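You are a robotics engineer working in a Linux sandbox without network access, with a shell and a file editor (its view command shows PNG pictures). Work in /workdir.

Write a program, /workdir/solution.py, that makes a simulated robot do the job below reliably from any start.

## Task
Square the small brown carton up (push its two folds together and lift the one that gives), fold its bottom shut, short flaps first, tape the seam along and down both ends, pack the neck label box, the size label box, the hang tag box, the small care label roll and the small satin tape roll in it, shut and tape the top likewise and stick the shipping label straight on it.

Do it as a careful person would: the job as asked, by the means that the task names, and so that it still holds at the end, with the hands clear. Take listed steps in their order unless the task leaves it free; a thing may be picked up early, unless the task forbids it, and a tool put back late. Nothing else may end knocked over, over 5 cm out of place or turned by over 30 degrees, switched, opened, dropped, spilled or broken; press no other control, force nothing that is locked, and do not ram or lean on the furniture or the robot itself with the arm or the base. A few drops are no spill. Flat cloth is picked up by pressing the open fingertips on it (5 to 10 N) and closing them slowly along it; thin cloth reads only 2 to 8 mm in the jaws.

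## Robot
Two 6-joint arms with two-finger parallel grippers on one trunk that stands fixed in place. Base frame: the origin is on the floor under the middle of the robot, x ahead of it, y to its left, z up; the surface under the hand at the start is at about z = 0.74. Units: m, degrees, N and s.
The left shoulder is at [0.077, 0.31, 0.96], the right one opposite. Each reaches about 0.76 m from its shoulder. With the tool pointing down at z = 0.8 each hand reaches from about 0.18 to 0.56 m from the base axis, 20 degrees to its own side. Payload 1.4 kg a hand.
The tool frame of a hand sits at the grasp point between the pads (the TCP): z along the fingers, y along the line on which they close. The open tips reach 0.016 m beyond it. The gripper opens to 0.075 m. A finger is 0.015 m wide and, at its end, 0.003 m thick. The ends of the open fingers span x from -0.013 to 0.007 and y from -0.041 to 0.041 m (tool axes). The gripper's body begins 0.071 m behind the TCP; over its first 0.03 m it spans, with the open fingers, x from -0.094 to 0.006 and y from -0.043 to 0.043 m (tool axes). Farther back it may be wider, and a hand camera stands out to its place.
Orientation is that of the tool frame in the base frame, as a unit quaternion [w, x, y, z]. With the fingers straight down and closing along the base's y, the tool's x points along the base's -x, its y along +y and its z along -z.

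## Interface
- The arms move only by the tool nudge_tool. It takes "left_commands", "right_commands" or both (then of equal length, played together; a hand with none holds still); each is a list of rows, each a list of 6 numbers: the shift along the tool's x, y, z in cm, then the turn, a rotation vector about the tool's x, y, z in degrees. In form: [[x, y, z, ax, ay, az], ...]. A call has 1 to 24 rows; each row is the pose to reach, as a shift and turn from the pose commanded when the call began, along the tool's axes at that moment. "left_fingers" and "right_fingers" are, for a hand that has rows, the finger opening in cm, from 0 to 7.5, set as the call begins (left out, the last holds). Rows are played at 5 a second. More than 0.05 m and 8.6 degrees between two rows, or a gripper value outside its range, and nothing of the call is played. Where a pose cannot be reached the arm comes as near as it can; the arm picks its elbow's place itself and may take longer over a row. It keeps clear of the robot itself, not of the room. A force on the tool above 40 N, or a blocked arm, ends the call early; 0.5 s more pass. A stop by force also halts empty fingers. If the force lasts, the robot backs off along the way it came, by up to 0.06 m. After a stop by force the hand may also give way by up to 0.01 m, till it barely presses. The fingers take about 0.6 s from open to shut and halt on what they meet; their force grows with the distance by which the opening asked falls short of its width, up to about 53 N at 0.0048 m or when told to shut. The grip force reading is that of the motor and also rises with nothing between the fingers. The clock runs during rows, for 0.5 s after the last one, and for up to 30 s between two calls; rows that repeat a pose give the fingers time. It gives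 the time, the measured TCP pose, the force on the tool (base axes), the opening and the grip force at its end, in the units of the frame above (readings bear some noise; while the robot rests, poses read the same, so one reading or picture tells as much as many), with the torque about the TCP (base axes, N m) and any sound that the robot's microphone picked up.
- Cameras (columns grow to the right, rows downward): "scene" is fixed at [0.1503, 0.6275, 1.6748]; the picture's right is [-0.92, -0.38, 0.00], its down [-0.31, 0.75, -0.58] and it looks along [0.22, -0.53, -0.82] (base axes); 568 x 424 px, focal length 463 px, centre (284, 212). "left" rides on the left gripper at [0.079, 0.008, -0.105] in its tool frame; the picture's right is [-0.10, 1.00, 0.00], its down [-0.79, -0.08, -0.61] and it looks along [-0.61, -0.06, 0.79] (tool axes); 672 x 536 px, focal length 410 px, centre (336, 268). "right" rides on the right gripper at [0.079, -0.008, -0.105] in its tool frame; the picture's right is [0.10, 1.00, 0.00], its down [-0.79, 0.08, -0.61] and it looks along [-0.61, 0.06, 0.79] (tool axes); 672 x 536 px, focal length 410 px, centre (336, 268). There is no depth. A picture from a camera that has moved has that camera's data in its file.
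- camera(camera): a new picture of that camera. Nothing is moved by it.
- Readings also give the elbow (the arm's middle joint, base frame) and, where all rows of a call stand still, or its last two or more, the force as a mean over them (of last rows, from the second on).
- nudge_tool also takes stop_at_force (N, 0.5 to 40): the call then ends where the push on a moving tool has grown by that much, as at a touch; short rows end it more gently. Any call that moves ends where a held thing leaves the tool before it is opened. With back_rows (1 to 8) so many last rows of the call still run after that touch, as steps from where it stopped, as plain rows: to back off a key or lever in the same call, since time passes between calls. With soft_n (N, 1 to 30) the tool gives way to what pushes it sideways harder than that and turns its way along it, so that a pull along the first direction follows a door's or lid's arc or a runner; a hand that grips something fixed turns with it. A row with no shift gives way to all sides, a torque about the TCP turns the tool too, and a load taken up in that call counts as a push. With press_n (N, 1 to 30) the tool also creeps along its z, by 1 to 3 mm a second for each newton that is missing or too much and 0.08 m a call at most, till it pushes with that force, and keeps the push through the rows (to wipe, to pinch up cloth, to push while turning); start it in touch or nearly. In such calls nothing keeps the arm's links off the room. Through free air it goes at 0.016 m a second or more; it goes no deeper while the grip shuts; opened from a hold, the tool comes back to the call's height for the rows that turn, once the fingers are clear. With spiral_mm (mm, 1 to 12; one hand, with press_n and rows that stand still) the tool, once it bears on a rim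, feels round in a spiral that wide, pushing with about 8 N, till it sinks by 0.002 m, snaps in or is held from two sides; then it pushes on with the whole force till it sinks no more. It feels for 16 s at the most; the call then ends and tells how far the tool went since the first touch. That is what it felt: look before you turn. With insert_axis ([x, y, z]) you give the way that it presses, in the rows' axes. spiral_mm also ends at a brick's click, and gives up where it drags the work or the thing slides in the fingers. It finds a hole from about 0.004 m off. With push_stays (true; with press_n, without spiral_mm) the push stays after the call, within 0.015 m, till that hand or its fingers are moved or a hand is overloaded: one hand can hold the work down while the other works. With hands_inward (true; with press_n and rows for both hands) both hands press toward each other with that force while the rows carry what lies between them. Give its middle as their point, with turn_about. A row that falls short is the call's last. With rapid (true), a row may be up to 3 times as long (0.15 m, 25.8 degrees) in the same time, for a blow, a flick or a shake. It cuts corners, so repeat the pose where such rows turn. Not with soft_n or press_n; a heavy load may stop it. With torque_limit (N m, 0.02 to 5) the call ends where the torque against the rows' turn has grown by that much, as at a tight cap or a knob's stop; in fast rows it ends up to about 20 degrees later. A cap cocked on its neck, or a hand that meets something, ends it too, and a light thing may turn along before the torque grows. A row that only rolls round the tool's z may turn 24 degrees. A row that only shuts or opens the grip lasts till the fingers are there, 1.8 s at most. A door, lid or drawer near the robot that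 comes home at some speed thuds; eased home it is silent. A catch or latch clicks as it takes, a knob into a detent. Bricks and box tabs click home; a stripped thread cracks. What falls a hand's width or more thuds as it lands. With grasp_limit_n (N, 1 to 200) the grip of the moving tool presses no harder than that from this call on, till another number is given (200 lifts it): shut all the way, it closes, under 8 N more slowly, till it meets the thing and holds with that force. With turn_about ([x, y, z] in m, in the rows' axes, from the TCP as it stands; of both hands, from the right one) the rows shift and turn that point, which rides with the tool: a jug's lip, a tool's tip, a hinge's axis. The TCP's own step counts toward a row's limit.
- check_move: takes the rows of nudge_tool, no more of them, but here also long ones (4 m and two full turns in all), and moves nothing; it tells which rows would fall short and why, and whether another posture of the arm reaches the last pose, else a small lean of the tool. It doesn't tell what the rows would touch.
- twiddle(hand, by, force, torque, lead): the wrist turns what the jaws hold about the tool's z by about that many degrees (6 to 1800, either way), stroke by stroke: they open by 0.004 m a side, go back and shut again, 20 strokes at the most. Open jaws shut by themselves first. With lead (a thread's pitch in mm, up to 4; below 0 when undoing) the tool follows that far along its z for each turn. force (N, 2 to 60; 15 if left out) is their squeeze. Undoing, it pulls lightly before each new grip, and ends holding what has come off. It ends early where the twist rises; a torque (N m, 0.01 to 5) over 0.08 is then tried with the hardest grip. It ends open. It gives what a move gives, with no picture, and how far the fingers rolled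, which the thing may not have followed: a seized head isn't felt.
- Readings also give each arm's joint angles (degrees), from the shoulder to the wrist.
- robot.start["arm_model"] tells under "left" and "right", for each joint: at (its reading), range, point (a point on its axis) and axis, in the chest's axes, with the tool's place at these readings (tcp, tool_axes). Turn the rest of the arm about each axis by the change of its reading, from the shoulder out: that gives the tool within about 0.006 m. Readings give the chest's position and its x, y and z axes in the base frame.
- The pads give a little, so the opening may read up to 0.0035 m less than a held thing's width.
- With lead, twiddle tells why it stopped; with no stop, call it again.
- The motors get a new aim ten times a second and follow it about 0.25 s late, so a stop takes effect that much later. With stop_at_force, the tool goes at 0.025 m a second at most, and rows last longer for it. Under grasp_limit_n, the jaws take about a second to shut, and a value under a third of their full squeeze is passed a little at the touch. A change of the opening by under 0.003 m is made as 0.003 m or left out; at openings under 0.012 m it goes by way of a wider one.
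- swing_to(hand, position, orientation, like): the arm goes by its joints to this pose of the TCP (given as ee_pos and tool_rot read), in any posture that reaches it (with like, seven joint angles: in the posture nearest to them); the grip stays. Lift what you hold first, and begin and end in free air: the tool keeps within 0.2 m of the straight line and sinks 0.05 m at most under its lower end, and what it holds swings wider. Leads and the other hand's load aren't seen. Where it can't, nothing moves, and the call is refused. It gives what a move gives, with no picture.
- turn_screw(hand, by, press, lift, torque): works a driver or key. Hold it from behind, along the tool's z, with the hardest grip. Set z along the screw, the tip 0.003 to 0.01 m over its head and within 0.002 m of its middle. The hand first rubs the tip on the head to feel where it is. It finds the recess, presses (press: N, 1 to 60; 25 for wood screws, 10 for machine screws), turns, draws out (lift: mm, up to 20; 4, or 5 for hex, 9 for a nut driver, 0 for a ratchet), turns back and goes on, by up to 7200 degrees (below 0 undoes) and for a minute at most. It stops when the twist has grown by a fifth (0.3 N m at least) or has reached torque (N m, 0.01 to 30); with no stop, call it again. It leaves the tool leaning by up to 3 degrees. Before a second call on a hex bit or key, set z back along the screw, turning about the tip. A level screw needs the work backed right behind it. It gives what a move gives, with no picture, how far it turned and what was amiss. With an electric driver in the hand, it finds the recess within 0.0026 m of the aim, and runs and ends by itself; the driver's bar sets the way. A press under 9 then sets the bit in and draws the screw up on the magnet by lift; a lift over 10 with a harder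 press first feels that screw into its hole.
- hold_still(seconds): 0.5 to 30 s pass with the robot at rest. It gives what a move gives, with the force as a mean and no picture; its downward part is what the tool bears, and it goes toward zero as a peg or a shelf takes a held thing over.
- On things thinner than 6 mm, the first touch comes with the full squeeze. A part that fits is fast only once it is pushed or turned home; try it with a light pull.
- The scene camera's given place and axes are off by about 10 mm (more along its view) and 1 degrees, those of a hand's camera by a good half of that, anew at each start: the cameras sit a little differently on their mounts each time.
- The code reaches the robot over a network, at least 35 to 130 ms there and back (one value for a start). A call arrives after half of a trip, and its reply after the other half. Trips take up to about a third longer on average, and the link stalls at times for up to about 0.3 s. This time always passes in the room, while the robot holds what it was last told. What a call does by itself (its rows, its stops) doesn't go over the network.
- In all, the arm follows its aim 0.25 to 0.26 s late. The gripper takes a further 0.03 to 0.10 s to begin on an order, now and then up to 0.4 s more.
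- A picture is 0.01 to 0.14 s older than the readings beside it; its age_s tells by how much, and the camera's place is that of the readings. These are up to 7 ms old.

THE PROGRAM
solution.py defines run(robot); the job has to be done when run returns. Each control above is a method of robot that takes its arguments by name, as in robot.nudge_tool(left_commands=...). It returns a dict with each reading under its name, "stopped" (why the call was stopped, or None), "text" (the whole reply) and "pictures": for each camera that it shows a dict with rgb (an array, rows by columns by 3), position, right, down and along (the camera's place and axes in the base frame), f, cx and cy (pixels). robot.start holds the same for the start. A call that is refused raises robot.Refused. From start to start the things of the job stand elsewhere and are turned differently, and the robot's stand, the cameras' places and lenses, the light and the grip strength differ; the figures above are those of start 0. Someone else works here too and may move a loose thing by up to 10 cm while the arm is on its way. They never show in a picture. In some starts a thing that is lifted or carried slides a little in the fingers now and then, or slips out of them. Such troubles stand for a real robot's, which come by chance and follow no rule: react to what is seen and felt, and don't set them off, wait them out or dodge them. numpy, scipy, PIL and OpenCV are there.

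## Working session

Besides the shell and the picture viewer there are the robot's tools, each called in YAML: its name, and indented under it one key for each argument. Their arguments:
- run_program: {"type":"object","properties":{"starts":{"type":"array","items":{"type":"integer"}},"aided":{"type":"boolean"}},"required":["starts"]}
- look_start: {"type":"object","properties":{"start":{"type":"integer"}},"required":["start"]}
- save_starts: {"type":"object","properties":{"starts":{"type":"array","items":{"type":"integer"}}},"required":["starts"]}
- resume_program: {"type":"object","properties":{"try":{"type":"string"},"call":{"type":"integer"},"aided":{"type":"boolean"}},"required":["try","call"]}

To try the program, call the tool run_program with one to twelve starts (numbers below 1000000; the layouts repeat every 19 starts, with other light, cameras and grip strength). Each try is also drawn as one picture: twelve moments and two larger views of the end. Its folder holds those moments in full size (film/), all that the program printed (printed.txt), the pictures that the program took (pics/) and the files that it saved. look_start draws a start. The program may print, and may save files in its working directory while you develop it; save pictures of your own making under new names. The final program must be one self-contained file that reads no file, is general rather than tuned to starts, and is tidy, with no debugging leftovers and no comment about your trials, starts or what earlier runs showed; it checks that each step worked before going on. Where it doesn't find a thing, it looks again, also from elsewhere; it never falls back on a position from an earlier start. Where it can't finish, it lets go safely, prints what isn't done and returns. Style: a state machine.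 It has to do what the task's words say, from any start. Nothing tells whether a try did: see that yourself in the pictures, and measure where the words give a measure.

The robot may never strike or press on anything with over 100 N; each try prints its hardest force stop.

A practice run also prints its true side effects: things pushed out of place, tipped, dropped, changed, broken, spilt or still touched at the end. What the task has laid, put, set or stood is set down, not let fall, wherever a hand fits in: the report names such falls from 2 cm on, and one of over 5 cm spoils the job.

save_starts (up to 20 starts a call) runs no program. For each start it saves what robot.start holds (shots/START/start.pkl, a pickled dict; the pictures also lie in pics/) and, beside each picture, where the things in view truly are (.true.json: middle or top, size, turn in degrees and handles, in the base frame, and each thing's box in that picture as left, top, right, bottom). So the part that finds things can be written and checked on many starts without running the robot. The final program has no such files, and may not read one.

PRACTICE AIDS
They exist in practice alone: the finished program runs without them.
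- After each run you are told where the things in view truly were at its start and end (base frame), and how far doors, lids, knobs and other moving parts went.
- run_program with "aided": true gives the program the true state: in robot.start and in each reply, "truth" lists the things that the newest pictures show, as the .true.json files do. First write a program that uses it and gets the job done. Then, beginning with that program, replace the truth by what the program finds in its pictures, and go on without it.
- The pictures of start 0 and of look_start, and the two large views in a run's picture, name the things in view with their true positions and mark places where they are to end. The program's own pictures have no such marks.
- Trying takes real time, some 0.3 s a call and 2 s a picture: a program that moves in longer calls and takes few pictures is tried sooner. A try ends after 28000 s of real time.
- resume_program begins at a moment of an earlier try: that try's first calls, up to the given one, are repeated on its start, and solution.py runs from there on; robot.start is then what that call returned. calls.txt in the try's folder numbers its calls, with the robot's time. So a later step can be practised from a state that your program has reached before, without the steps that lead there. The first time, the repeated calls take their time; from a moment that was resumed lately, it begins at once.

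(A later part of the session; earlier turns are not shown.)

```bash
cd /workdir && cat src/e_models.py src/f_vision.py
```

```text
# ------------------------------------------------------------------------------------ the things of the job

class Colour(enum.IntFlag):
    FLOOR, TABLE, CARD, TAPE, RED, PINK, GREEN, YELLOW, BLUE, WHITE, DARK = (1 << k for k in range(11))


@dataclass(frozen=True)
class Thing:
    """Something on the table: solids are its shape, marks the part of that in its colour, boxes what arms avoid."""
    x: float
    y: float
    yaw: float
    other_colours, period = Colour.WHITE, 180

    @property
    def frame(self):
        return pose(rot_z(self.yaw), (self.x, self.y, TABLE))

    @property
    def place(self):
        return vec(self.x, self.y, self.yaw)

    def placed(self, place):
        return replace(self, x=float(place[0]), y=float(place[1]), yaw=float(place[2]))

    def at(self, *point):
        return apply(self.frame, vec(*point))

    def over(self, *point):
        """A point in level axes that start on the table under the thing."""
        return vec(self.x, self.y, TABLE) + rot_z(self.yaw) @ point

    def toward(self, direction):
        return rot_z(self.yaw) @ direction

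    def solids(self):
        return [corners(box) for box in self.boxes()]

    def marks(self):
        return self.solids()

    def points(self):
        return np.vstack(self.marks())


LENGTH, WIDTH, CARD, FLAP = 0.22, 0.15, 0.0035, 0.0765
LONG_HINGE, SHORT_HINGE, LID = 0.0505, 0.0465, 0.0523
FLAPS = {'near': -EX, 'right': -EY, 'far': EX, 'left': EY}


@dataclass(frozen=True)
class Carton(Thing):
    """A tube of four walls with a flap at either end of each.

    Its frame sits in the middle of the tube: y along the seam to the left, z toward the end that is being
    worked on. The stance is 'lying' (on a long wall, whose middle is x and y), 'inverted' (on its open top
    flaps) or 'upright'. wall is the angle at the corners of the tube; a flap is at 90 when it is shut.
    """
    stance: str = 'lying'
    wall: float = 2.0
    near: float = 0.0
    right: float = 0.0
    far: float = 0.0
    left: float = 0.0
    name, colour = 'carton', Colour.CARD | Colour.TAPE

    @property
    def across(self):
        return vec(sin(self.wall), -cos(self.wall), 0) * WIDTH

    def frame(self):
        if self.stance == 'lying':
            R = rot_z(self.yaw) @ np.column_stack([EZ, EY, -EX])
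            return pose(R, vec(self.x, self.y, TABLE + CARD) + R @ self.across / 2)
        height = LID if self.stance == 'upright' else LONG_HINGE + FLAP
        return pose(rot_z(self.yaw), (self.x, self.y, TABLE + height))

    def shut(self):
        return replace(self, **dict.fromkeys(FLAPS, 90.0))

    def opened(self):
        return replace(self, **dict.fromkeys(FLAPS, 0.0))

    def panels(self):
        """Middles, axes and half sizes of the four walls, the four upper and the four lower flaps."""
        along = np.array([-EY, unit(self.across), EY, -unit(self.across)])
        out = np.cross(along, EZ)
        middle = np.array([-self.across, -EY * LENGTH, self.across, EY * LENGTH]) / 2
        half, hinge = vec(LENGTH, WIDTH, LENGTH, WIDTH) / 2, vec(LONG_HINGE, SHORT_HINGE, LONG_HINGE, SHORT_HINGE)
        ones = np.ones(4)
        parts = [(middle + out * CARD / 2, np.tile(EZ, (4, 1)), out, half, hinge)]
        lower = 90.0 * ones if self.stance == 'upright' else 0 * ones
        for up, angles in ((EZ, vec(self.near, self.right, self.far, self.left)), (-EZ, lower)):
            c, s = cos(angles)[:, None], sin(angles)[:, None]
            way, face = up * c - out * s, out * c + up * s
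            parts.append((middle + out * CARD / 2 + np.outer(hinge, up) + way * FLAP / 2, way, face,
                          half - 0.00275, ones * FLAP / 2))
        centres, ways, faces, lengths, heights = (np.concatenate(column) for column in zip(*parts))
        R = self.frame[:3, :3] @ np.stack([np.cross(ways, faces), ways, faces], 2)
        return apply(self.frame, centres), R, np.column_stack([lengths, heights, np.full(12, CARD / 2)])

    def solids(self):
        centres, R, halves = self.panels()
        return list(centres[:, None] + (SIGNS * halves[:, None]) @ R.transpose(0, 2, 1))

    def boxes(self):
        return [(pose(R, centre), half) for centre, R, half in zip(*self.panels())]


@dataclass(frozen=True)
class Good(Thing):
    """A box or a roll to be packed; base is the height of its underside."""
    name: str = ''
    size: tuple = ()
    colour: Colour = Colour.WHITE
    round: bool = False
    base: float = TABLE

    @property
    def frame(self):
        return pose(rot_z(self.yaw), (self.x, self.y, self.base))

    def boxes(self):
        length, width, height = self.size
        return [block((-length / 2, -width / 2, 0), (length / 2, width / 2, height), self.frame)]

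    def solids(self):
        if self.round:
            return [apply(self.frame, cylinder(0, 0, self.size[0] / 2, 0, self.size[2]))]
        return super().solids()

    def balls(self, tool):
        """Balls that cover it, in the frame of a tool that holds it."""
        points = apply(inverse(tool), lattice([(T, half - 0.012) for T, half in self.boxes()], 0.04))
        return np.c_[points, np.full(len(points), 0.014)]


class PrintedRoll(Good):
    """A roll whose own colour is too like the table's; it is known by the mouth of its card core."""

    def marks(self):
        return [apply(self.frame, cylinder(0, 0, 0.0222, self.size[2], self.size[2]))]


GOODS = (Good(0, 0, 0, 'neck label box', (0.09, 0.05, 0.034), Colour.GREEN),
         Good(0, 0, 0, 'size label box', (0.075, 0.045, 0.03), Colour.YELLOW),
         Good(0, 0, 0, 'hang tag box', (0.095, 0.052, 0.036), Colour.BLUE),
         PrintedRoll(0, 0, 0, 'care label roll', (0.055, 0.055, 0.032), Colour.CARD, True),
         Good(0, 0, 0, 'satin tape roll', (0.055, 0.055, 0.032), Colour.PINK, True))


@dataclass(frozen=True)
class Gun(Thing):
    """The tape gun, lying on its side; its frame is in its middle, with x from the handle to the roller."""
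    name, colour, other_colours, period = 'tape gun', Colour.RED | Colour.PINK, Colour.TAPE | Colour.CARD, 360

    @property
    def frame(self):
        return pose(rot_z(self.yaw), (self.x, self.y, TABLE + 0.029))

    def marks(self):
        return [corners(block((-0.1535, -0.0295, -0.018), (-0.023, -0.0085, 0.018), self.frame)),
                apply(self.frame, cylinder(0.038, 0.008, 0.037, 0.025, 0.025))]

    def boxes(self):
        return [block(low, high, self.frame) for low, high in (
            ((-0.154, -0.03, -0.029), (-0.01, -0.008, 0.018)), ((-0.017, -0.047, -0.029), (0.093, 0.063, 0.029)),
            ((0.06, -0.063, -0.029), (0.154, 0.0, 0.027)))]


@dataclass(frozen=True)
class Label(Thing):
    """The shipping label; x runs from the end that overhangs the feeder to the end that lies on it."""
    z: float = TABLE + 0.075
    name, colour = 'shipping label', Colour.WHITE

    @property
    def frame(self):
        return pose(rot_z(self.yaw), (self.x, self.y, self.z))

    def boxes(self):
        return [block((-0.0513, -0.033, 0), (0.0513, 0.033, 0), self.frame)]


@dataclass(frozen=True)
class Feeder(Thing):
    """What the label lies on; it has the label's place."""
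    name, colour = 'label feeder', Colour.DARK

    def boxes(self):
        return [block((-0.027, -0.06, 0), (0.093, 0.06, 0.075), self.frame)]


@dataclass(frozen=True)
class Board(Thing):
    """The instruction board, which leans back along x from the middle of its foot."""
    name, colour, other_colours, period = 'board', Colour.WHITE, ~Colour.WHITE, 360

    def marks(self):
        return [corners(self.slab(0.003))]

    def boxes(self):
        return [self.slab(0.15)]

    def slab(self, thickness):
        return block((0, -0.213, 0), (thickness, 0.213, 0.341), self.frame @ pose(rot(EY, 29.7), ZERO))


class Scene(dict):
    """The things on the table by name, as they were last seen or left."""

    def note(self, thing):
        self[thing.name] = thing
        return thing

    def others(self, *things):
        return [other for other in self.values() if all(other.name != thing.name for thing in things)]

    def boxes(self, *without):
        return [box for other in self.others(*without) for box in other.boxes()]


# ------------------------------------------------------------------------------------------------ pictures

COLUMNS, ROWS, BODY_ROW = 672, 536, 390
FINGER = np.array([(x, y, z) for z, back, thick in ((17, -3, 3), (-20, -37, 12), (-50, -90, 28), (-66, -96, 28))
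                   for x in (back, 6) for y in (0, thick)]) / 1000


def classify(rgb):
    """Colour flags for each pixel, from its tint and brightness against those of the blue table."""
    red, green, blue = np.log(cv2.GaussianBlur(rgb, (0, 0), 1.0).astype(np.float32) + 8).transpose(2, 0, 1)
    warm, leafy, light = red - blue + 0.3, green - (red + blue) / 2, (red + green + blue) / 3 - 4.9
    table = (np.abs(warm + 0.09) < 0.21) & (np.abs(leafy) < 0.1) & (light > -0.5)
    if table.mean() > 0.04:
        warm, leafy, light = (a - np.clip(np.median(a[table]), -most, most)
                              for a, most in ((warm, 0.05), (leafy, 0.03), (light, 0.3)))
    grey, yellow = np.abs(leafy) < 0.08, (warm > 0.7) & (leafy > 0.3 * warm - 0.13)
    masks = {Colour.FLOOR: (leafy > 0.11) & (warm > leafy - 0.3) & (warm < 0.45),
             Colour.TABLE: grey & (warm > -0.28) & (warm < 0.19) & (light > -0.62),
             Colour.CARD: (warm > 0.44) & (warm < 0.92) & (leafy > -0.08) & (leafy < 0.16),
             Colour.TAPE: (warm >= 0.92) & (leafy > -0.2) & ~yellow,
             Colour.RED: (warm > 0.8) & (leafy <= -0.2),
             Colour.PINK: (warm > 0.15) & (warm <= 0.8) & (leafy < -0.14),
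             Colour.GREEN: (leafy > 0.3) & (warm < leafy - 0.3),
             Colour.YELLOW: yellow & (leafy > 0.16),
             Colour.BLUE: (warm < -0.36) & (leafy < -0.04),
             Colour.WHITE: grey & (warm >= 0.19) & (warm <= 0.44) & (light > -0.2),
             Colour.DARK: grey & (warm > -0.2) & (warm <= 0.44) & (light <= -0.62)}
    return sum(mask * np.uint16(colour) for colour, mask in masks.items())


def disc(radius):
    return cv2.getStructuringElement(cv2.MORPH_ELLIPSE, (2 * radius + 1,) * 2)


def camera_pose(picture):
    return pose(axes(vec(*picture['along']), vec(*picture['right'])), picture['position'])


def project(camera, focal, points):
    """Pixels of points; the camera may be a stack of poses."""
    local = (points - camera[..., None, :3, 3]) @ camera[..., :3, :3]
    return local[..., :2] / np.maximum(local[..., 2:], 0.02) * focal + (COLUMNS / 2, ROWS / 2)


def silhouette(outlines, scale=1.0):
    """The mask that the hulls of some sets of pixels cover."""
    mask = np.zeros((round(ROWS * scale), round(COLUMNS * scale)), np.uint8)
    for pixels in outlines:
        points = np.clip((pixels + 0.5) * scale - 0.5, -4000, 4000) * 16
        cv2.fillConvexPoly(mask, cv2.convexHull(points.astype(np.int32)), 1, shift=4)
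    return mask


def lookup(image, pixels):
    """The image at the given pixels, and zero outside it."""
    columns, rows = np.rint(pixels[..., 0]).astype(int), np.rint(pixels[..., 1]).astype(int)
    inside = (columns >= 0) & (columns < COLUMNS) & (rows >= 0) & (rows < ROWS)
    return image[rows * inside, columns * inside] * inside


def hand_mask(arm, width):
    """The pixels that the hand's own fingers and body may cover."""
    fingers = [project(arm.lens @ arm.mount, arm.focal, (FINGER + EY * width / 2) * (1, side, 1)) for side in (1, -1)]
    mask = cv2.dilate(silhouette(fingers), disc(10 if arm.calibrated else 22))
    mask[BODY_ROW:] = 1
    return mask


class View:
    """A picture from a hand camera, with the postures of both arms when it was taken."""

    def __init__(self, picture, arm, other):
        self.arm, self.q, self.width = arm, arm.q, arm.width
        self.other = other.balls(other.q)
        self.rgb, self.focal = np.ascontiguousarray(picture['rgb']), picture['f']
        self.lens = inverse(arm.nominal(arm.q)) @ camera_pose(picture)
        self.flags = classify(self.rgb)
        self.place()

    def place(self):
        """Sets the camera's pose by the arm's calibration, and which pixels are clear of both arms."""
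        self.camera = self.arm.tool(self.q) @ self.lens @ self.arm.mount
        centres, radii = self.other[0][0], self.other[1]
        ahead = unit(centres - self.camera[:3, 3]) @ self.camera[:3, 2] > 0.45
        balls = centres[ahead, None] + (radii[ahead, None, None] + 0.01) * SPHERE
        self.clear = (hand_mask(self.arm, self.width) | silhouette(self.pixels(balls))) == 0

    def pixels(self, points):
        return project(self.camera, self.focal, points)

    def ground(self, pixels, height):
        """Where the rays through pixels meet a level plane."""
        pixels = np.asarray(pixels, float)
        rays = np.concatenate([(pixels - (COLUMNS / 2, ROWS / 2)) / self.focal, np.ones_like(pixels[..., :1])], -1)
        rays = rays @ self.camera[:3, :3].T
        return self.camera[:3, 3] + rays * (height - self.camera[2, 3]) / np.minimum(rays[..., 2:], -0.05)

    def has(self, colour):
        return ((self.flags & int(colour)) > 0) & self.clear

    def cover(self, solids, margin=0):
        mask = silhouette([self.pixels(solid) for solid in solids])
        return (cv2.dilate(mask, disc(margin)) if margin else mask) > 0

    def shows(self, points):
        return lookup(self.clear, self.pixels(points)).mean()

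    def blobs(self, mask, height):
        """The middle of each patch of a mask, as if it lay at that height, and its size in pixels."""
        mask = cv2.morphologyEx(mask.astype(np.uint8), cv2.MORPH_OPEN, disc(1))
        _, _, stats, middles = cv2.connectedComponentsWithStats(mask)
        for size, middle in zip(stats[1:, 4], middles[1:]):
            point = self.ground(middle, height)
            if size > 40 and -0.15 < point[0] < 1.0 and abs(point[1]) < 0.8:
                yield point, size


def viewpoints(arm, points, distances, elevations, boxes, other):
    """Many postures from which the arm's camera looks at the points, and the share of them that each shows."""
    others, other_radii = other
    random, count = np.random.default_rng(2), 15000
    target = (points.min(0) + points.max(0)) / 2
    bearing, elevation = random.uniform(0, 360, count), random.uniform(*elevations, count)
    sight = np.column_stack([cos(bearing) * cos(elevation), sin(bearing) * cos(elevation), -sin(elevation)])
    side = unit(np.cross(sight, random.normal(size=(count, 3))))
    aimed = np.stack([side, np.cross(sight, side), sight], 2)
    cameras = np.tile(np.eye(4), (count, 1, 1))
    cameras[:, :3, :3] = aimed @ turned(np.outer(random.uniform(-23, -8, count), EX))
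    cameras[:, :3, 3] = target - sight * random.uniform(*distances, count)[:, None]
    Q, room = arm.postures(cameras @ inverse(arm.lens @ arm.mount))
    usual = (room > 5) & (np.abs(Q[:, 0] - 15) < 60) & (Q[:, 1] > -30)
    Q, cameras = Q[usual][:500], cameras[usual][:500]
    centres, radii = arm.balls(Q, OPEN)
    free = (box_gaps(centres, radii, FIXTURES + boxes).min(1) > 0.03) & (ball_gaps(centres, radii, *other) > 0.04)
    Q, cameras = Q[free], cameras[free]
    shown = lookup(hand_mask(arm, OPEN) == 0, project(cameras, arm.focal, points))
    rays = points - cameras[:, None, :3, 3]
    for centre, radius in zip(others[0, ::3], other_radii[::3]):
        offsets = centre - cameras[:, None, :3, 3]
        t = np.clip((offsets * rays).sum(-1) / (rays ** 2).sum(-1), 0, 1)
        shown &= np.linalg.norm(offsets - t[..., None] * rays, axis=-1) > radius + 0.012
    return Q, cameras, shown.mean(1)
```

```bash
cd /workdir && cat src/g_fitting.py src/h_eyes.py
```

```text
# -------------------------------------------------------------------------------- fitting models to pictures

def filled(mask):
    """Each patch of a mask grown to its hull, so that print and labels on a thing count as part of it."""
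    mask = cv2.morphologyEx(mask.astype(np.uint8), cv2.MORPH_OPEN, disc(1))
    for contour in cv2.findContours(cv2.dilate(mask, disc(2)), cv2.RETR_EXTERNAL, cv2.CHAIN_APPROX_SIMPLE)[0]:
        patch = cv2.drawContours(np.zeros_like(mask), [contour], 0, 1, -1) & mask
        cv2.fillConvexPoly(mask, cv2.convexHull(cv2.findNonZero(patch)), 1)
    return mask > 0


class Evidence:
    """What one picture says about a thing: 1 where it shows it, -1 where it does not, 0 where it cannot tell."""

    def __init__(self, view, thing, others=()):
        self.view = view
        unknown = ~view.clear | view.cover([solid for other in others for solid in other.solids()], 3)
        wanted = view.has(thing.colour) & ~unknown
        if not isinstance(thing, Label):
            unknown |= view.has(Colour.DARK)
        if not isinstance(thing, (Carton, Gun)):
            wanted = filled(wanted)
        self.score = np.where(wanted, 1, np.where(unknown, 0, -1)).astype(np.int8)
        self.coarse = cv2.resize(self.score.astype(np.float32), None, fx=0.5, fy=0.5, interpolation=cv2.INTER_AREA)

    def amount(self, point, radius):
        """How many pixels show the colour near a point."""
        return (self.view.cover([point + radius * SPHERE]) & (self.score > 0)).sum()

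    def overlap(self, solids):
        mask = silhouette([self.view.pixels(solid) for solid in solids], 0.5)
        return cv2.mean(self.coarse, mask)[0] * cv2.countNonZero(mask)

    def edges(self, solids, camera, reach):
        """Samples of the model's outline that the picture could show, and the nearest edge to each."""
        pixels = [project(camera, self.view.focal, solid) for solid in solids]
        flat, samples, first = np.vstack(pixels), [], 0
        for own in pixels:
            hull = cv2.convexHull(own.astype(np.float32), returnPoints=False).ravel() + first
            for i, j in zip(hull, np.roll(hull, -1)):
                count = int(min(math.dist(flat[i], flat[j]), 900) / 6 + 0.7)
                samples += [(i, j, (k + 0.5) / count) for k in range(count)]
            first += len(own)
        i, j, t = np.reshape(samples, (-1, 3)).T
        i, j, t = i.astype(int), j.astype(int), t[:, None]
        way = flat[j] - flat[i]
        at, normal = flat[i] + way * t, unit(way[:, ::-1] * (1, -1))
        outer = lookup(silhouette(pixels), at[:, None] + normal[:, None] * vec(2, 4)[:, None]).max(1) == 0
        offsets = np.arange(-reach - 4, reach + 5)
        profile = lookup(self.score, at[:, None] + normal[:, None] * offsets[:, None]).astype(int)
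        windows = np.lib.stride_tricks.sliding_window_view(profile, 9, axis=1)
        step = windows @ (0, 1, 1, 1, 0, -1, -1, -1, -1)
        best = np.argmax(np.where(step >= 5, step - 0.2 * np.abs(offsets[4:-4]), -99), axis=1)
        found = outer & (step.max(1) >= 5)
        testable = outer & (found | np.all(profile[:, reach:reach + 9:4] != 0, axis=1))
        near = at[found] + normal[found] * offsets[4:-4][best[found], None]
        return Edges(i[found], j[found], t[found], normal[found], self.sharpened(near, normal[found]), testable.sum())

    def sharpened(self, pixels, normals):
        """Moves each point along its normal to where the colour is halfway between inside and outside."""
        if not len(pixels):
            return pixels
        places = (pixels[:, None] + normals[:, None] * np.linspace(-3.5, 3.5, 15)[:, None]).astype(np.float32)
        colours = cv2.remap(self.view.rgb, places[..., 0], places[..., 1], cv2.INTER_LINEAR).astype(float)
        colours -= 0.8 * colours.mean(2, keepdims=True)
        inside, outside = colours[:, :3].mean(1, keepdims=True), colours[:, -3:].mean(1, keepdims=True)
        share = ((colours - outside) * (inside - outside)).sum(2) / (((inside - outside) ** 2).sum(2) + 1)
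        return pixels + normals * (np.clip(share, 0, 1).sum(1, keepdims=True) / 2 - 3.75)


@dataclass
class Edges:
    """Edge points of a picture, each tied to a place between two corners of the model."""
    first: np.ndarray
    second: np.ndarray
    share: np.ndarray
    normals: np.ndarray
    pixels: np.ndarray
    testable: int

    def misses(self, corner_pixels):
        a, b = corner_pixels[self.first], corner_pixels[self.second]
        return ((a + (b - a) * self.share - self.pixels) * self.normals).sum(1)


STAGES = ((18, 7.0), (9, 3.5), (5, 2.0), (3, 1.2))


def adjust(misses, x, scale):
    """Robust least squares for unknowns whose prior is zero with unit spread; also what the data tell of them."""
    for _ in range(3):
        r = misses(x)
        J = np.column_stack([(misses(x + 1e-3 * e) - r) / 1e-3 for e in np.eye(len(x))])
        weights = 1 / ((1 + (r / scale) ** 2) * scale) ** 2
        information = J.T @ (J * weights[:, None])
        x = x - np.linalg.solve(information + np.eye(len(x)), J.T @ (weights * r) + x)
    return x, information


def varied(thing, spreads, x):
    return replace(thing, **{key: getattr(thing, key) + spread * float(v)
                             for (key, spread), v in zip(spreads.items(), x)})


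def search(thing, evidence, spreads):
    """The nearby state of a thing that covers most of its colour and least else, and that cover."""
    def cost(x):
        solids = varied(thing, spreads, x).marks()
        return -sum(item.overlap(solids) for item in evidence) / size + 0.01 * x @ x

    size = 1 + sum(item.view.cover(thing.marks()).sum() for item in evidence) / 4
    count = len(spreads)
    simplex = np.vstack([np.zeros(count), np.eye(count)]) - 0.3
    result = minimize(cost, simplex[0], method='Nelder-Mead',
                      options={'initial_simplex': simplex, 'xatol': 0.04, 'fatol': 0.004, 'maxfev': 50 * count})
    return varied(thing, spreads, result.x), -result.fun * size


def refine(thing, evidence, spreads, start=None):
    """Fits a thing's outline to the edges; also the share of the outline that then lies on an edge."""
    def misses(x):
        points = varied(thing, spreads, x).points()
        slips = 1.5 * x[len(spreads):].reshape(-1, 2)
        return np.concatenate([found.misses(item.view.pixels(points) + slip)
                               for item, found, slip in zip(evidence, edges, slips)])

    x = np.r_[[(getattr(start or thing, key) - getattr(thing, key)) / spread for key, spread in spreads.items()],
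              np.zeros(2 * len(evidence))]
    for reach, scale in STAGES:
        solids = varied(thing, spreads, x).marks()
        edges = [item.edges(solids, item.view.camera, reach + 2) for item in evidence]
        x = adjust(misses, x, scale)[0]
    ranges = [math.dist(item.view.camera[:3, 3], thing.at(0, 0, 0)) for item in evidence]
    tolerance = np.repeat(np.maximum(2, 0.7 / np.array(ranges)), [len(found.first) for found in edges])
    matched = (np.abs(misses(x)) < tolerance).sum()
    return varied(thing, spreads, x), matched / (8 + sum(found.testable for found in edges))


def fit(thing, views, spreads, others=()):
    """The state of a thing as the views show it, and how well it then matches them (0 to 1)."""
    def matters(other, view):
        nearer = math.dist(other.at(0, 0, 0), view.camera[:3, 3]) < math.dist(thing.at(0, 0, 0), view.camera[:3, 3])
        return nearer or (other.colour | other.other_colours) & thing.colour

    evidence = [Evidence(view, thing, [other for other in others if matters(other, view)]) for view in views]
    return refine(thing, evidence, spreads, search(thing, evidence, spreads)[0])


# --------------------------------------------------------------------------------------------- calibration

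ARM_SPREADS = np.r_[1, 1, 1.5, 3.5, 3.5, 3.5, [0.01] * 3, [0.6] * 3, [0.006] * 3, [0.7] * 3]
SIGHTING_SPREADS = vec(0.03, 0.03, 0.03, 6, 6, 6)
SIGHTING_NOISE = vec(0.0006, 0.0006, 0.0006, 0.12, 0.12, 0.12)
TIP_CORNER = vec(0.005, 0.0025, 0.017)


def nudge(x):
    return pose(turned(x[3:6]), x[:3])


def sighting(view, carton, roughly):
    """The camera's pose in the frame of the flat carton, with the weights of its six errors, or None."""
    evidence = Evidence(view, carton)
    if roughly:
        carton = search(carton, [evidence], {'x': 0.04, 'y': 0.04, 'yaw': 6})[0]
    solids, points, x = carton.solids(), carton.points(), np.zeros(6)

    def misses(y):
        return edges.misses(project(view.camera @ nudge(y * SIGHTING_SPREADS), view.focal, points))

    for reach, scale in STAGES:
        edges = evidence.edges(solids, view.camera @ nudge(x * SIGHTING_SPREADS), reach)
        x, information = adjust(misses, x, scale)
    if (np.abs(misses(x)) < 1.5).sum() < max(50, 0.65 * edges.testable):
        return None
    spread = np.linalg.inv(information + 1e-3 * np.eye(6)) * np.outer(SIGHTING_SPREADS, SIGHTING_SPREADS)
    weights = np.linalg.cholesky(np.linalg.inv(spread + np.diag(SIGHTING_NOISE ** 2))).T
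    return view, inverse(carton.frame) @ view.camera @ nudge(x * SIGHTING_SPREADS), weights


def fingertip_pixels(arm, views):
    """Where the open fingertips are in the picture: they stay grey while table and carton pass behind."""
    tint = np.mean([np.abs(view.rgb[..., 0].astype(np.float32) - view.rgb[..., 2]) for view in views], 0)
    tint, found = cv2.GaussianBlur(tint, (0, 0), 1.0), []
    for side in (1, -1):
        corner = (TIP_CORNER + EY * views[0].width / 2) * (1, side, 1)
        column, row = project(arm.lens, arm.focal, corner[None])[0].astype(int)
        window = tint[row - 45:row + 70, column - 60:column + 60]
        grey = (window < (np.percentile(window, 3) + np.median(window)) / 2).astype(np.uint8)
        _, labels, stats, _ = cv2.connectedComponentsWithStats(cv2.morphologyEx(grey, cv2.MORPH_OPEN, disc(1)))
        if len(stats) > 1:
            rows, columns = np.nonzero(labels == 1 + np.argmax(stats[1:, 4]))
            if rows.min() > 3:
                found.append((corner, vec(column - 60 + columns[rows < rows.min() + 3].mean(),
                                          row - 45 + rows.min() - 0.5)))
    return found


def calibrate(arms, views, carton):
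    """Finds the arms' joint offsets, bases and camera mounts from their views of the flat carton."""
    spreads = {'x': 0.05, 'y': 0.05, 'yaw': 10}
    tips = {arm: fingertip_pixels(arm, [view for view in views if view.arm is arm]) for arm in arms}

    def adopt(x):
        for arm, values in zip(arms, x[3:].reshape(2, -1) * ARM_SPREADS):
            middle = pose(np.eye(3), (0.35, 0, 0.8))
            arm.offset, arm.mount = values[:6], nudge(values[12:])
            arm.base = middle @ nudge(values[6:12]) @ inverse(middle)
        return varied(carton, spreads, x)

    def errors(x):
        frame, out = adopt(x).frame, [x]
        for view, seen, weights in sightings:
            error = inverse(frame @ seen) @ view.arm.tool(view.q) @ view.lens @ view.arm.mount
            skew = deg(error[[2, 0, 1], [1, 2, 0]] - error[[1, 2, 0], [2, 0, 1]]) / 2
            out.append(weights @ np.r_[error[:3, 3], skew])
        for arm in arms:
            out += [(project(arm.lens @ arm.mount, arm.focal, corner[None])[0] - pixel) / 2
                    for corner, pixel in tips[arm]]
        return np.concatenate(out)

    x = np.zeros(3 + 2 * len(ARM_SPREADS))
    for roughly in (True, False):
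        now = adopt(x)
        sightings = [found for view in views if (found := sighting(view, now, roughly))]
        if min(sum(view.arm is arm for view, _, _ in sightings) for arm in arms) < 4:
            raise Setback('the flat carton was not seen well enough to calibrate the arms')
        x = least_squares(errors, x, loss='soft_l1', f_scale=3, max_nfev=12).x
        scatter = np.sqrt(np.mean(errors(x) ** 2))
        for view in views:
            view.arm.calibrated = True
            view.place()
    if scatter > 5:
        raise Setback('the views of the flat carton do not agree')
    return adopt(x)
# ------------------------------------------------------------------------------------------ finding things

PLACE = {'x': 0.015, 'y': 0.015, 'yaw': 6}
HINT, MATCH, SURE = 0.3, 0.55, 0.75
UNSEEN = [block((0.17, -0.9, TABLE), (1.1, 0.9, 0.87)), block((0.62, -0.9, TABLE), (1.1, 0.9, 1.1))]
SURVEY = (((0.36, 0.36), (0.36, -0.47)), ((0.6, 0.32), (0.62, -0.36)), ((0.42, 0.1), (0.62, -0.08)))
OUTSKIRTS = ((0.45, -0.62), (0.2, -0.62), (0.0, -0.65), (0.7, -0.55), (0.38, -0.2), (0.3, 0.52), (0.55, 0.52),
             (0.25, 0.15), (0.72, 0.1))


def unknowns(thing, spreads):
    """A roll has no turn to be seen."""
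    return {key: spread for key, spread in spreads.items() if key != 'yaw' or not getattr(thing, 'round', False)}


def find(thing, views, spreads, others):
    """Searches whole pictures for a thing; its best fit and how well that matches."""
    evidence = [Evidence(view, thing, others) for view in views]
    marks = [apply(inverse(pose(rot_z(thing.yaw), (thing.x, thing.y, 0))), mark) for mark in thing.marks()]
    points = np.vstack(marks)
    middle, size = (points.min(0) + points.max(0)) / 2, np.ptp(points[:, :2], axis=0).max()
    parts = [mark.mean(0) for mark in marks] if len(marks) < 3 else [middle]

    def guess(point, yaw, part=middle):
        return thing.placed((*(point - rot_z(yaw) @ part)[:2], yaw))

    def promise(point):
        near = sorted(evidence, key=lambda item: -item.amount(point, size / 2))[:3]
        guesses = [guess(point, yaw, part) for yaw in yaws for part in parts]
        covers = [sum(item.overlap(each.marks()) for item in near) for each in guesses]
        order = np.argsort(covers)[::-1]
        area = sum(item.view.cover(guesses[order[0]].marks()).sum() for item in near)
        return max(covers) / (1 + area), [guesses[k] for k in order[:4]], near

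    spreads = unknowns(thing, {**spreads, 'x': size / 6, 'y': size / 6, 'yaw': 15})
    yaws = range(-thing.period // 2, thing.period // 2, 20) if 'yaw' in spreads else [thing.yaw]
    patches = [(abs(math.log(count / (1 + item.view.cover(guess(point, 0).marks()).sum()))), point)
               for item in evidence for point, count in item.view.blobs(item.score > 0, middle[2])]
    spots, best = [], (thing, 0.0)
    for misfit, point in sorted(patches, key=lambda patch: patch[0]):
        if misfit < 1.5 and len(spots) < 30 and all(math.dist(point, spot) > size / 3 for spot in spots):
            spots.append(point)
    for _, guesses, near in sorted(map(promise, spots), key=lambda lead: -lead[0])[:4]:
        rough = max((search(each, near, spreads) for each in guesses), key=lambda result: result[1])[0]
        best = max(best, refine(rough, near, spreads), key=lambda result: result[1])
        if best[1] > SURE:
            break
    return best


class Table:
    """Where the table top is, from the pixels that show it and those that show the floor beside it."""
    CORNER, CELL = vec(-0.2, -0.85), 0.01

    def __init__(self, views):
        cells = np.stack(np.meshgrid(np.arange(102), np.arange(155), 0, indexing='ij'), -1)[:, :, 0]
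        cells = cells * self.CELL + (*self.CORNER, TABLE)
        top, floor = (sum(lookup(view.has(colour), view.pixels(cells)).astype(int) for view in views)
                      for colour in (Colour.TABLE, Colour.FLOOR))
        mask = cv2.morphologyEx((top > 3 * floor).astype(np.uint8), cv2.MORPH_OPEN, disc(2))
        _, labels, stats, _ = cv2.connectedComponentsWithStats(mask)
        areas = stats[1:, 4]
        if not len(areas) or areas.max() < 500:
            raise Setback('the table was not seen')
        large = np.isin(labels, 1 + np.flatnonzero(areas > areas.max() / 4)).astype(np.uint8)
        inside = cv2.fillConvexPoly(np.zeros_like(mask), cv2.convexHull(cv2.findNonZero(large)), 1)
        inside[cv2.morphologyEx((floor > top).astype(np.uint8), cv2.MORPH_OPEN, disc(2)) > 0] = 0
        within, without = (cv2.distanceTransform(part, cv2.DIST_L2, 5) for part in (inside, 1 - inside))
        self.depth = (within - without) * self.CELL

    def margin(self, points):
        """How far inside the table's edge each point lies."""
        cells = np.clip(np.rint((points[..., :2] - self.CORNER) / self.CELL), 0, np.subtract(self.depth.shape, 1))
        return self.depth[cells[..., 0].astype(int), cells[..., 1].astype(int)]


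def patch(x, y):
    return lattice([block((x - 0.15, y - 0.15, TABLE), (x + 0.15, y + 0.15, TABLE))], 0.075)


class Eyes:
    """Takes the hand cameras to where they see things, and keeps the scene up to date."""

    def __init__(self, rig, scene):
        self.rig, self.scene = rig, scene

    def shoot(self, subjects, boxes, distances=(0.42, 0.56), elevations=(50, 88), earlier=(), side=EZ):
        """A picture by each arm of the points given for it, rather from one side and not as the earlier ones."""
        goals = {}
        for arm, points in subjects.items():
            other = self.rig.other(arm)
            Q, cameras, shown = viewpoints(arm, points, distances, elevations, boxes,
                                           other.balls(goals.get(other, other.aim)))
            novelty = np.min([np.linalg.norm(cameras[:, :3, 3] - view.camera[:3, 3], axis=1) for view in earlier]
                             + [np.full(len(Q), 0.15)], axis=0)
            merit = 4 * shown + 8 * novelty - cameras[:, :3, 2] @ side - np.abs(Q - arm.aim).max(1) / 150
            if len(Q):
                goals[arm] = Q[np.argmax(merit)]
        if goals:
            self.rig.travel(goals, boxes, grip=OPEN, rest=1)
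        return [self.rig.photograph(arm) for arm in goals]

    def survey(self):
        """Calibrates the arms against the flat carton, finds every thing and gives the table."""
        self.scene.clear()
        views = [view for spots in SURVEY
                 for view in self.shoot({arm: patch(*spot) for arm, spot in zip(self.rig.arms, spots)}, UNSEEN)]
        blank = self.rough_blank(views)
        for arm in self.rig.arms:
            views += self.walk_round(arm, blank)
        self.scene.note(calibrate(self.rig.arms, views, blank))
        board, quality = find(Board(0, 0, 0), views, {}, self.scene.values())
        if quality > HINT:
            self.scene.note(board)
        plainest_first = sorted(GOODS, key=lambda good: isinstance(good, PrintedRoll))
        for thing in (Gun(0.45, -0.5, 0), Label(0.6, -0.3, 0), *plainest_first):
            self.seek(thing, views, self.rig.arms, UNSEEN)
        label = self.scene['shipping label']
        feeder = max((Feeder(label.x, label.y, label.yaw + turn) for turn in (0, 180)),
                     key=lambda each: sum((view.cover(each.solids()) & view.has(each.colour)).sum() for view in views))
        self.scene.note(label.placed(self.scene.note(feeder).place))
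        return Table(views)

    @staticmethod
    def rough_blank(views):
        """The flat carton is by far the largest patch of card."""
        patches = [(size * math.dist(point, view.camera[:3, 3]) ** 2, point) for view in views
                   for point, size in view.blobs(view.has(Colour.CARD), TABLE)]
        if not patches:
            raise Setback('the flat carton was not found')
        point = max(patches, key=lambda each: each[0])[1]
        evidence = [Evidence(view, Carton(0, 0, 0)) for view in views]
        guesses = [Carton(*(point + rot_z(yaw) @ EY * WIDTH / 2)[:2], yaw) for yaw in range(-50, 51, 25)]
        return max((search(guess, evidence, {'x': 0.04, 'y': 0.04, 'yaw': 15}) for guess in guesses),
                   key=lambda result: result[1])[0]

    def walk_round(self, arm, blank):
        """Pictures of the flat carton from postures as unlike each other as can be."""
        other = self.rig.other(arm)
        self.rig.travel({other: other.rest}, UNSEEN)
        points = np.array([blank.at(0, y, z) for y in np.linspace(-0.185, 0.185, 6) for z in (-0.127, 0.127)])
        Q, _, shown = viewpoints(arm, points, (0.27, 0.48), (38, 88), UNSEEN, other.balls(other.aim))
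        if not len(Q):
            raise Setback('the flat carton cannot be looked at')
        Q, chosen, views = Q[shown >= min(0.7, np.percentile(shown, 80))], [arm.aim], []
        for _ in range(8):
            unlike = np.linalg.norm((Q[:, None] - np.array(chosen)) * (1.5, 1.5, 1, 1, 1.5, 0.6), axis=2).min(1)
            chosen.append(Q[np.argmax(unlike)])
        while len(chosen) > 1:
            nearest = 1 + np.argmin(np.abs(np.array(chosen[1:]) - arm.aim).max(1))
            self.rig.travel({arm: chosen.pop(nearest)}, UNSEEN, rest=1)
            views.append(self.rig.photograph(arm))
        return views

    def seek(self, thing, views, arms, boxes):
        """Finds a thing in the pictures at hand, or else looks over the table for it, adding to them."""
        def nearest(spot):
            return min(arms, key=lambda arm: math.dist(arm.root[:2], spot))

        spots = sorted([*OUTSKIRTS, *sum(SURVEY, ())], key=lambda spot: math.dist(spot, thing.place[:2]))
        new, others = views, self.scene.others(thing)
        while True:
            found, quality = find(thing, new, {}, others)
            if HINT < quality < SURE:
                closer = self.inspect(found, [nearest(found.place[:2])], boxes, earlier=views)
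                found, quality = find(thing, closer, {}, others)
                views += closer
            if quality > MATCH:
                return self.scene.note(found)
            if not spots:
                raise Setback(f'the {thing.name} was not found')
            spot = spots.pop(0)
            new = self.shoot({nearest(spot): patch(*spot)}, boxes + self.scene.boxes(), (0.36, 0.56), earlier=views)
            views += new

    def inspect(self, thing, arms, boxes, further=0.0, earlier=()):
        """Pictures of a thing from as near as shows the whole of it."""
        points = thing.points()[::3 if isinstance(thing, Carton) else 1]
        size = np.ptp(points, axis=0).max()
        distances = (0.17 + 0.45 * size + further, 0.3 + 0.6 * size + further)
        return self.shoot(dict.fromkeys(arms, points), boxes + self.scene.boxes(), distances, (40, 80), earlier)

    def match(self, states, views, spreads):
        """The thing as the pictures show it, starting from the states that it may be in; or None."""
        others, spreads, best = self.scene.others(states[0]), unknowns(states[0], spreads), (None, MATCH)
        for fitting, state in itertools.product((fit, find), states):
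            found, quality = fitting(state, views, spreads, others)
            if quality > best[1]:
                best = replace(found, yaw=state.yaw + wrap(found.yaw - state.yaw, state.period)), quality
            if best[1] > SURE or (best[0] and state is states[-1]):
                return self.scene.note(best[0])
        return None

    def look(self, thing, arms, otherwise=(), **spreads):
        """Looks at a thing that is expected in that state, or else in others; spreads name what may differ."""
        views = []
        self.scene.note(thing)
        for further in (0.0, 0.08):
            views += self.inspect(thing, arms, [], further, views)
            found = views and self.match([thing, *otherwise], views, {**PLACE, **spreads})
            if found:
                return found
        if isinstance(thing, Carton):
            raise Setback('the carton does not look as it should')
        return self.seek(thing, views, arms, [])

    def glance(self, thing, arm):
        """A last look from where the hand hovers, in case the thing has been moved meanwhile."""
        found = self.match([thing], [self.rig.photograph(arm)], PLACE)
        if not found:
            self.look(thing, [arm])
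        if not found or np.any(np.abs(found.place - thing.place) > (0.025, 0.025, 15)):
            raise Setback(f'the {thing.name} is not where it was')
        return found

    def share(self, points, normal, colour, arm):
        """The share of some points on a surface that have a colour, or None if they cannot be seen."""
        for view in self.shoot({arm: points}, self.scene.boxes(), (0.2, 0.36), (20, 85), side=3 * unit(normal + EZ)):
            pixels = view.pixels(points)
            if view.shows(points) > 0.5 and unit(view.camera[:3, 3] - points.mean(0)) @ normal > 0.2:
                return lookup(view.has(colour), pixels).sum() / lookup(view.clear, pixels).sum()
        return None
```

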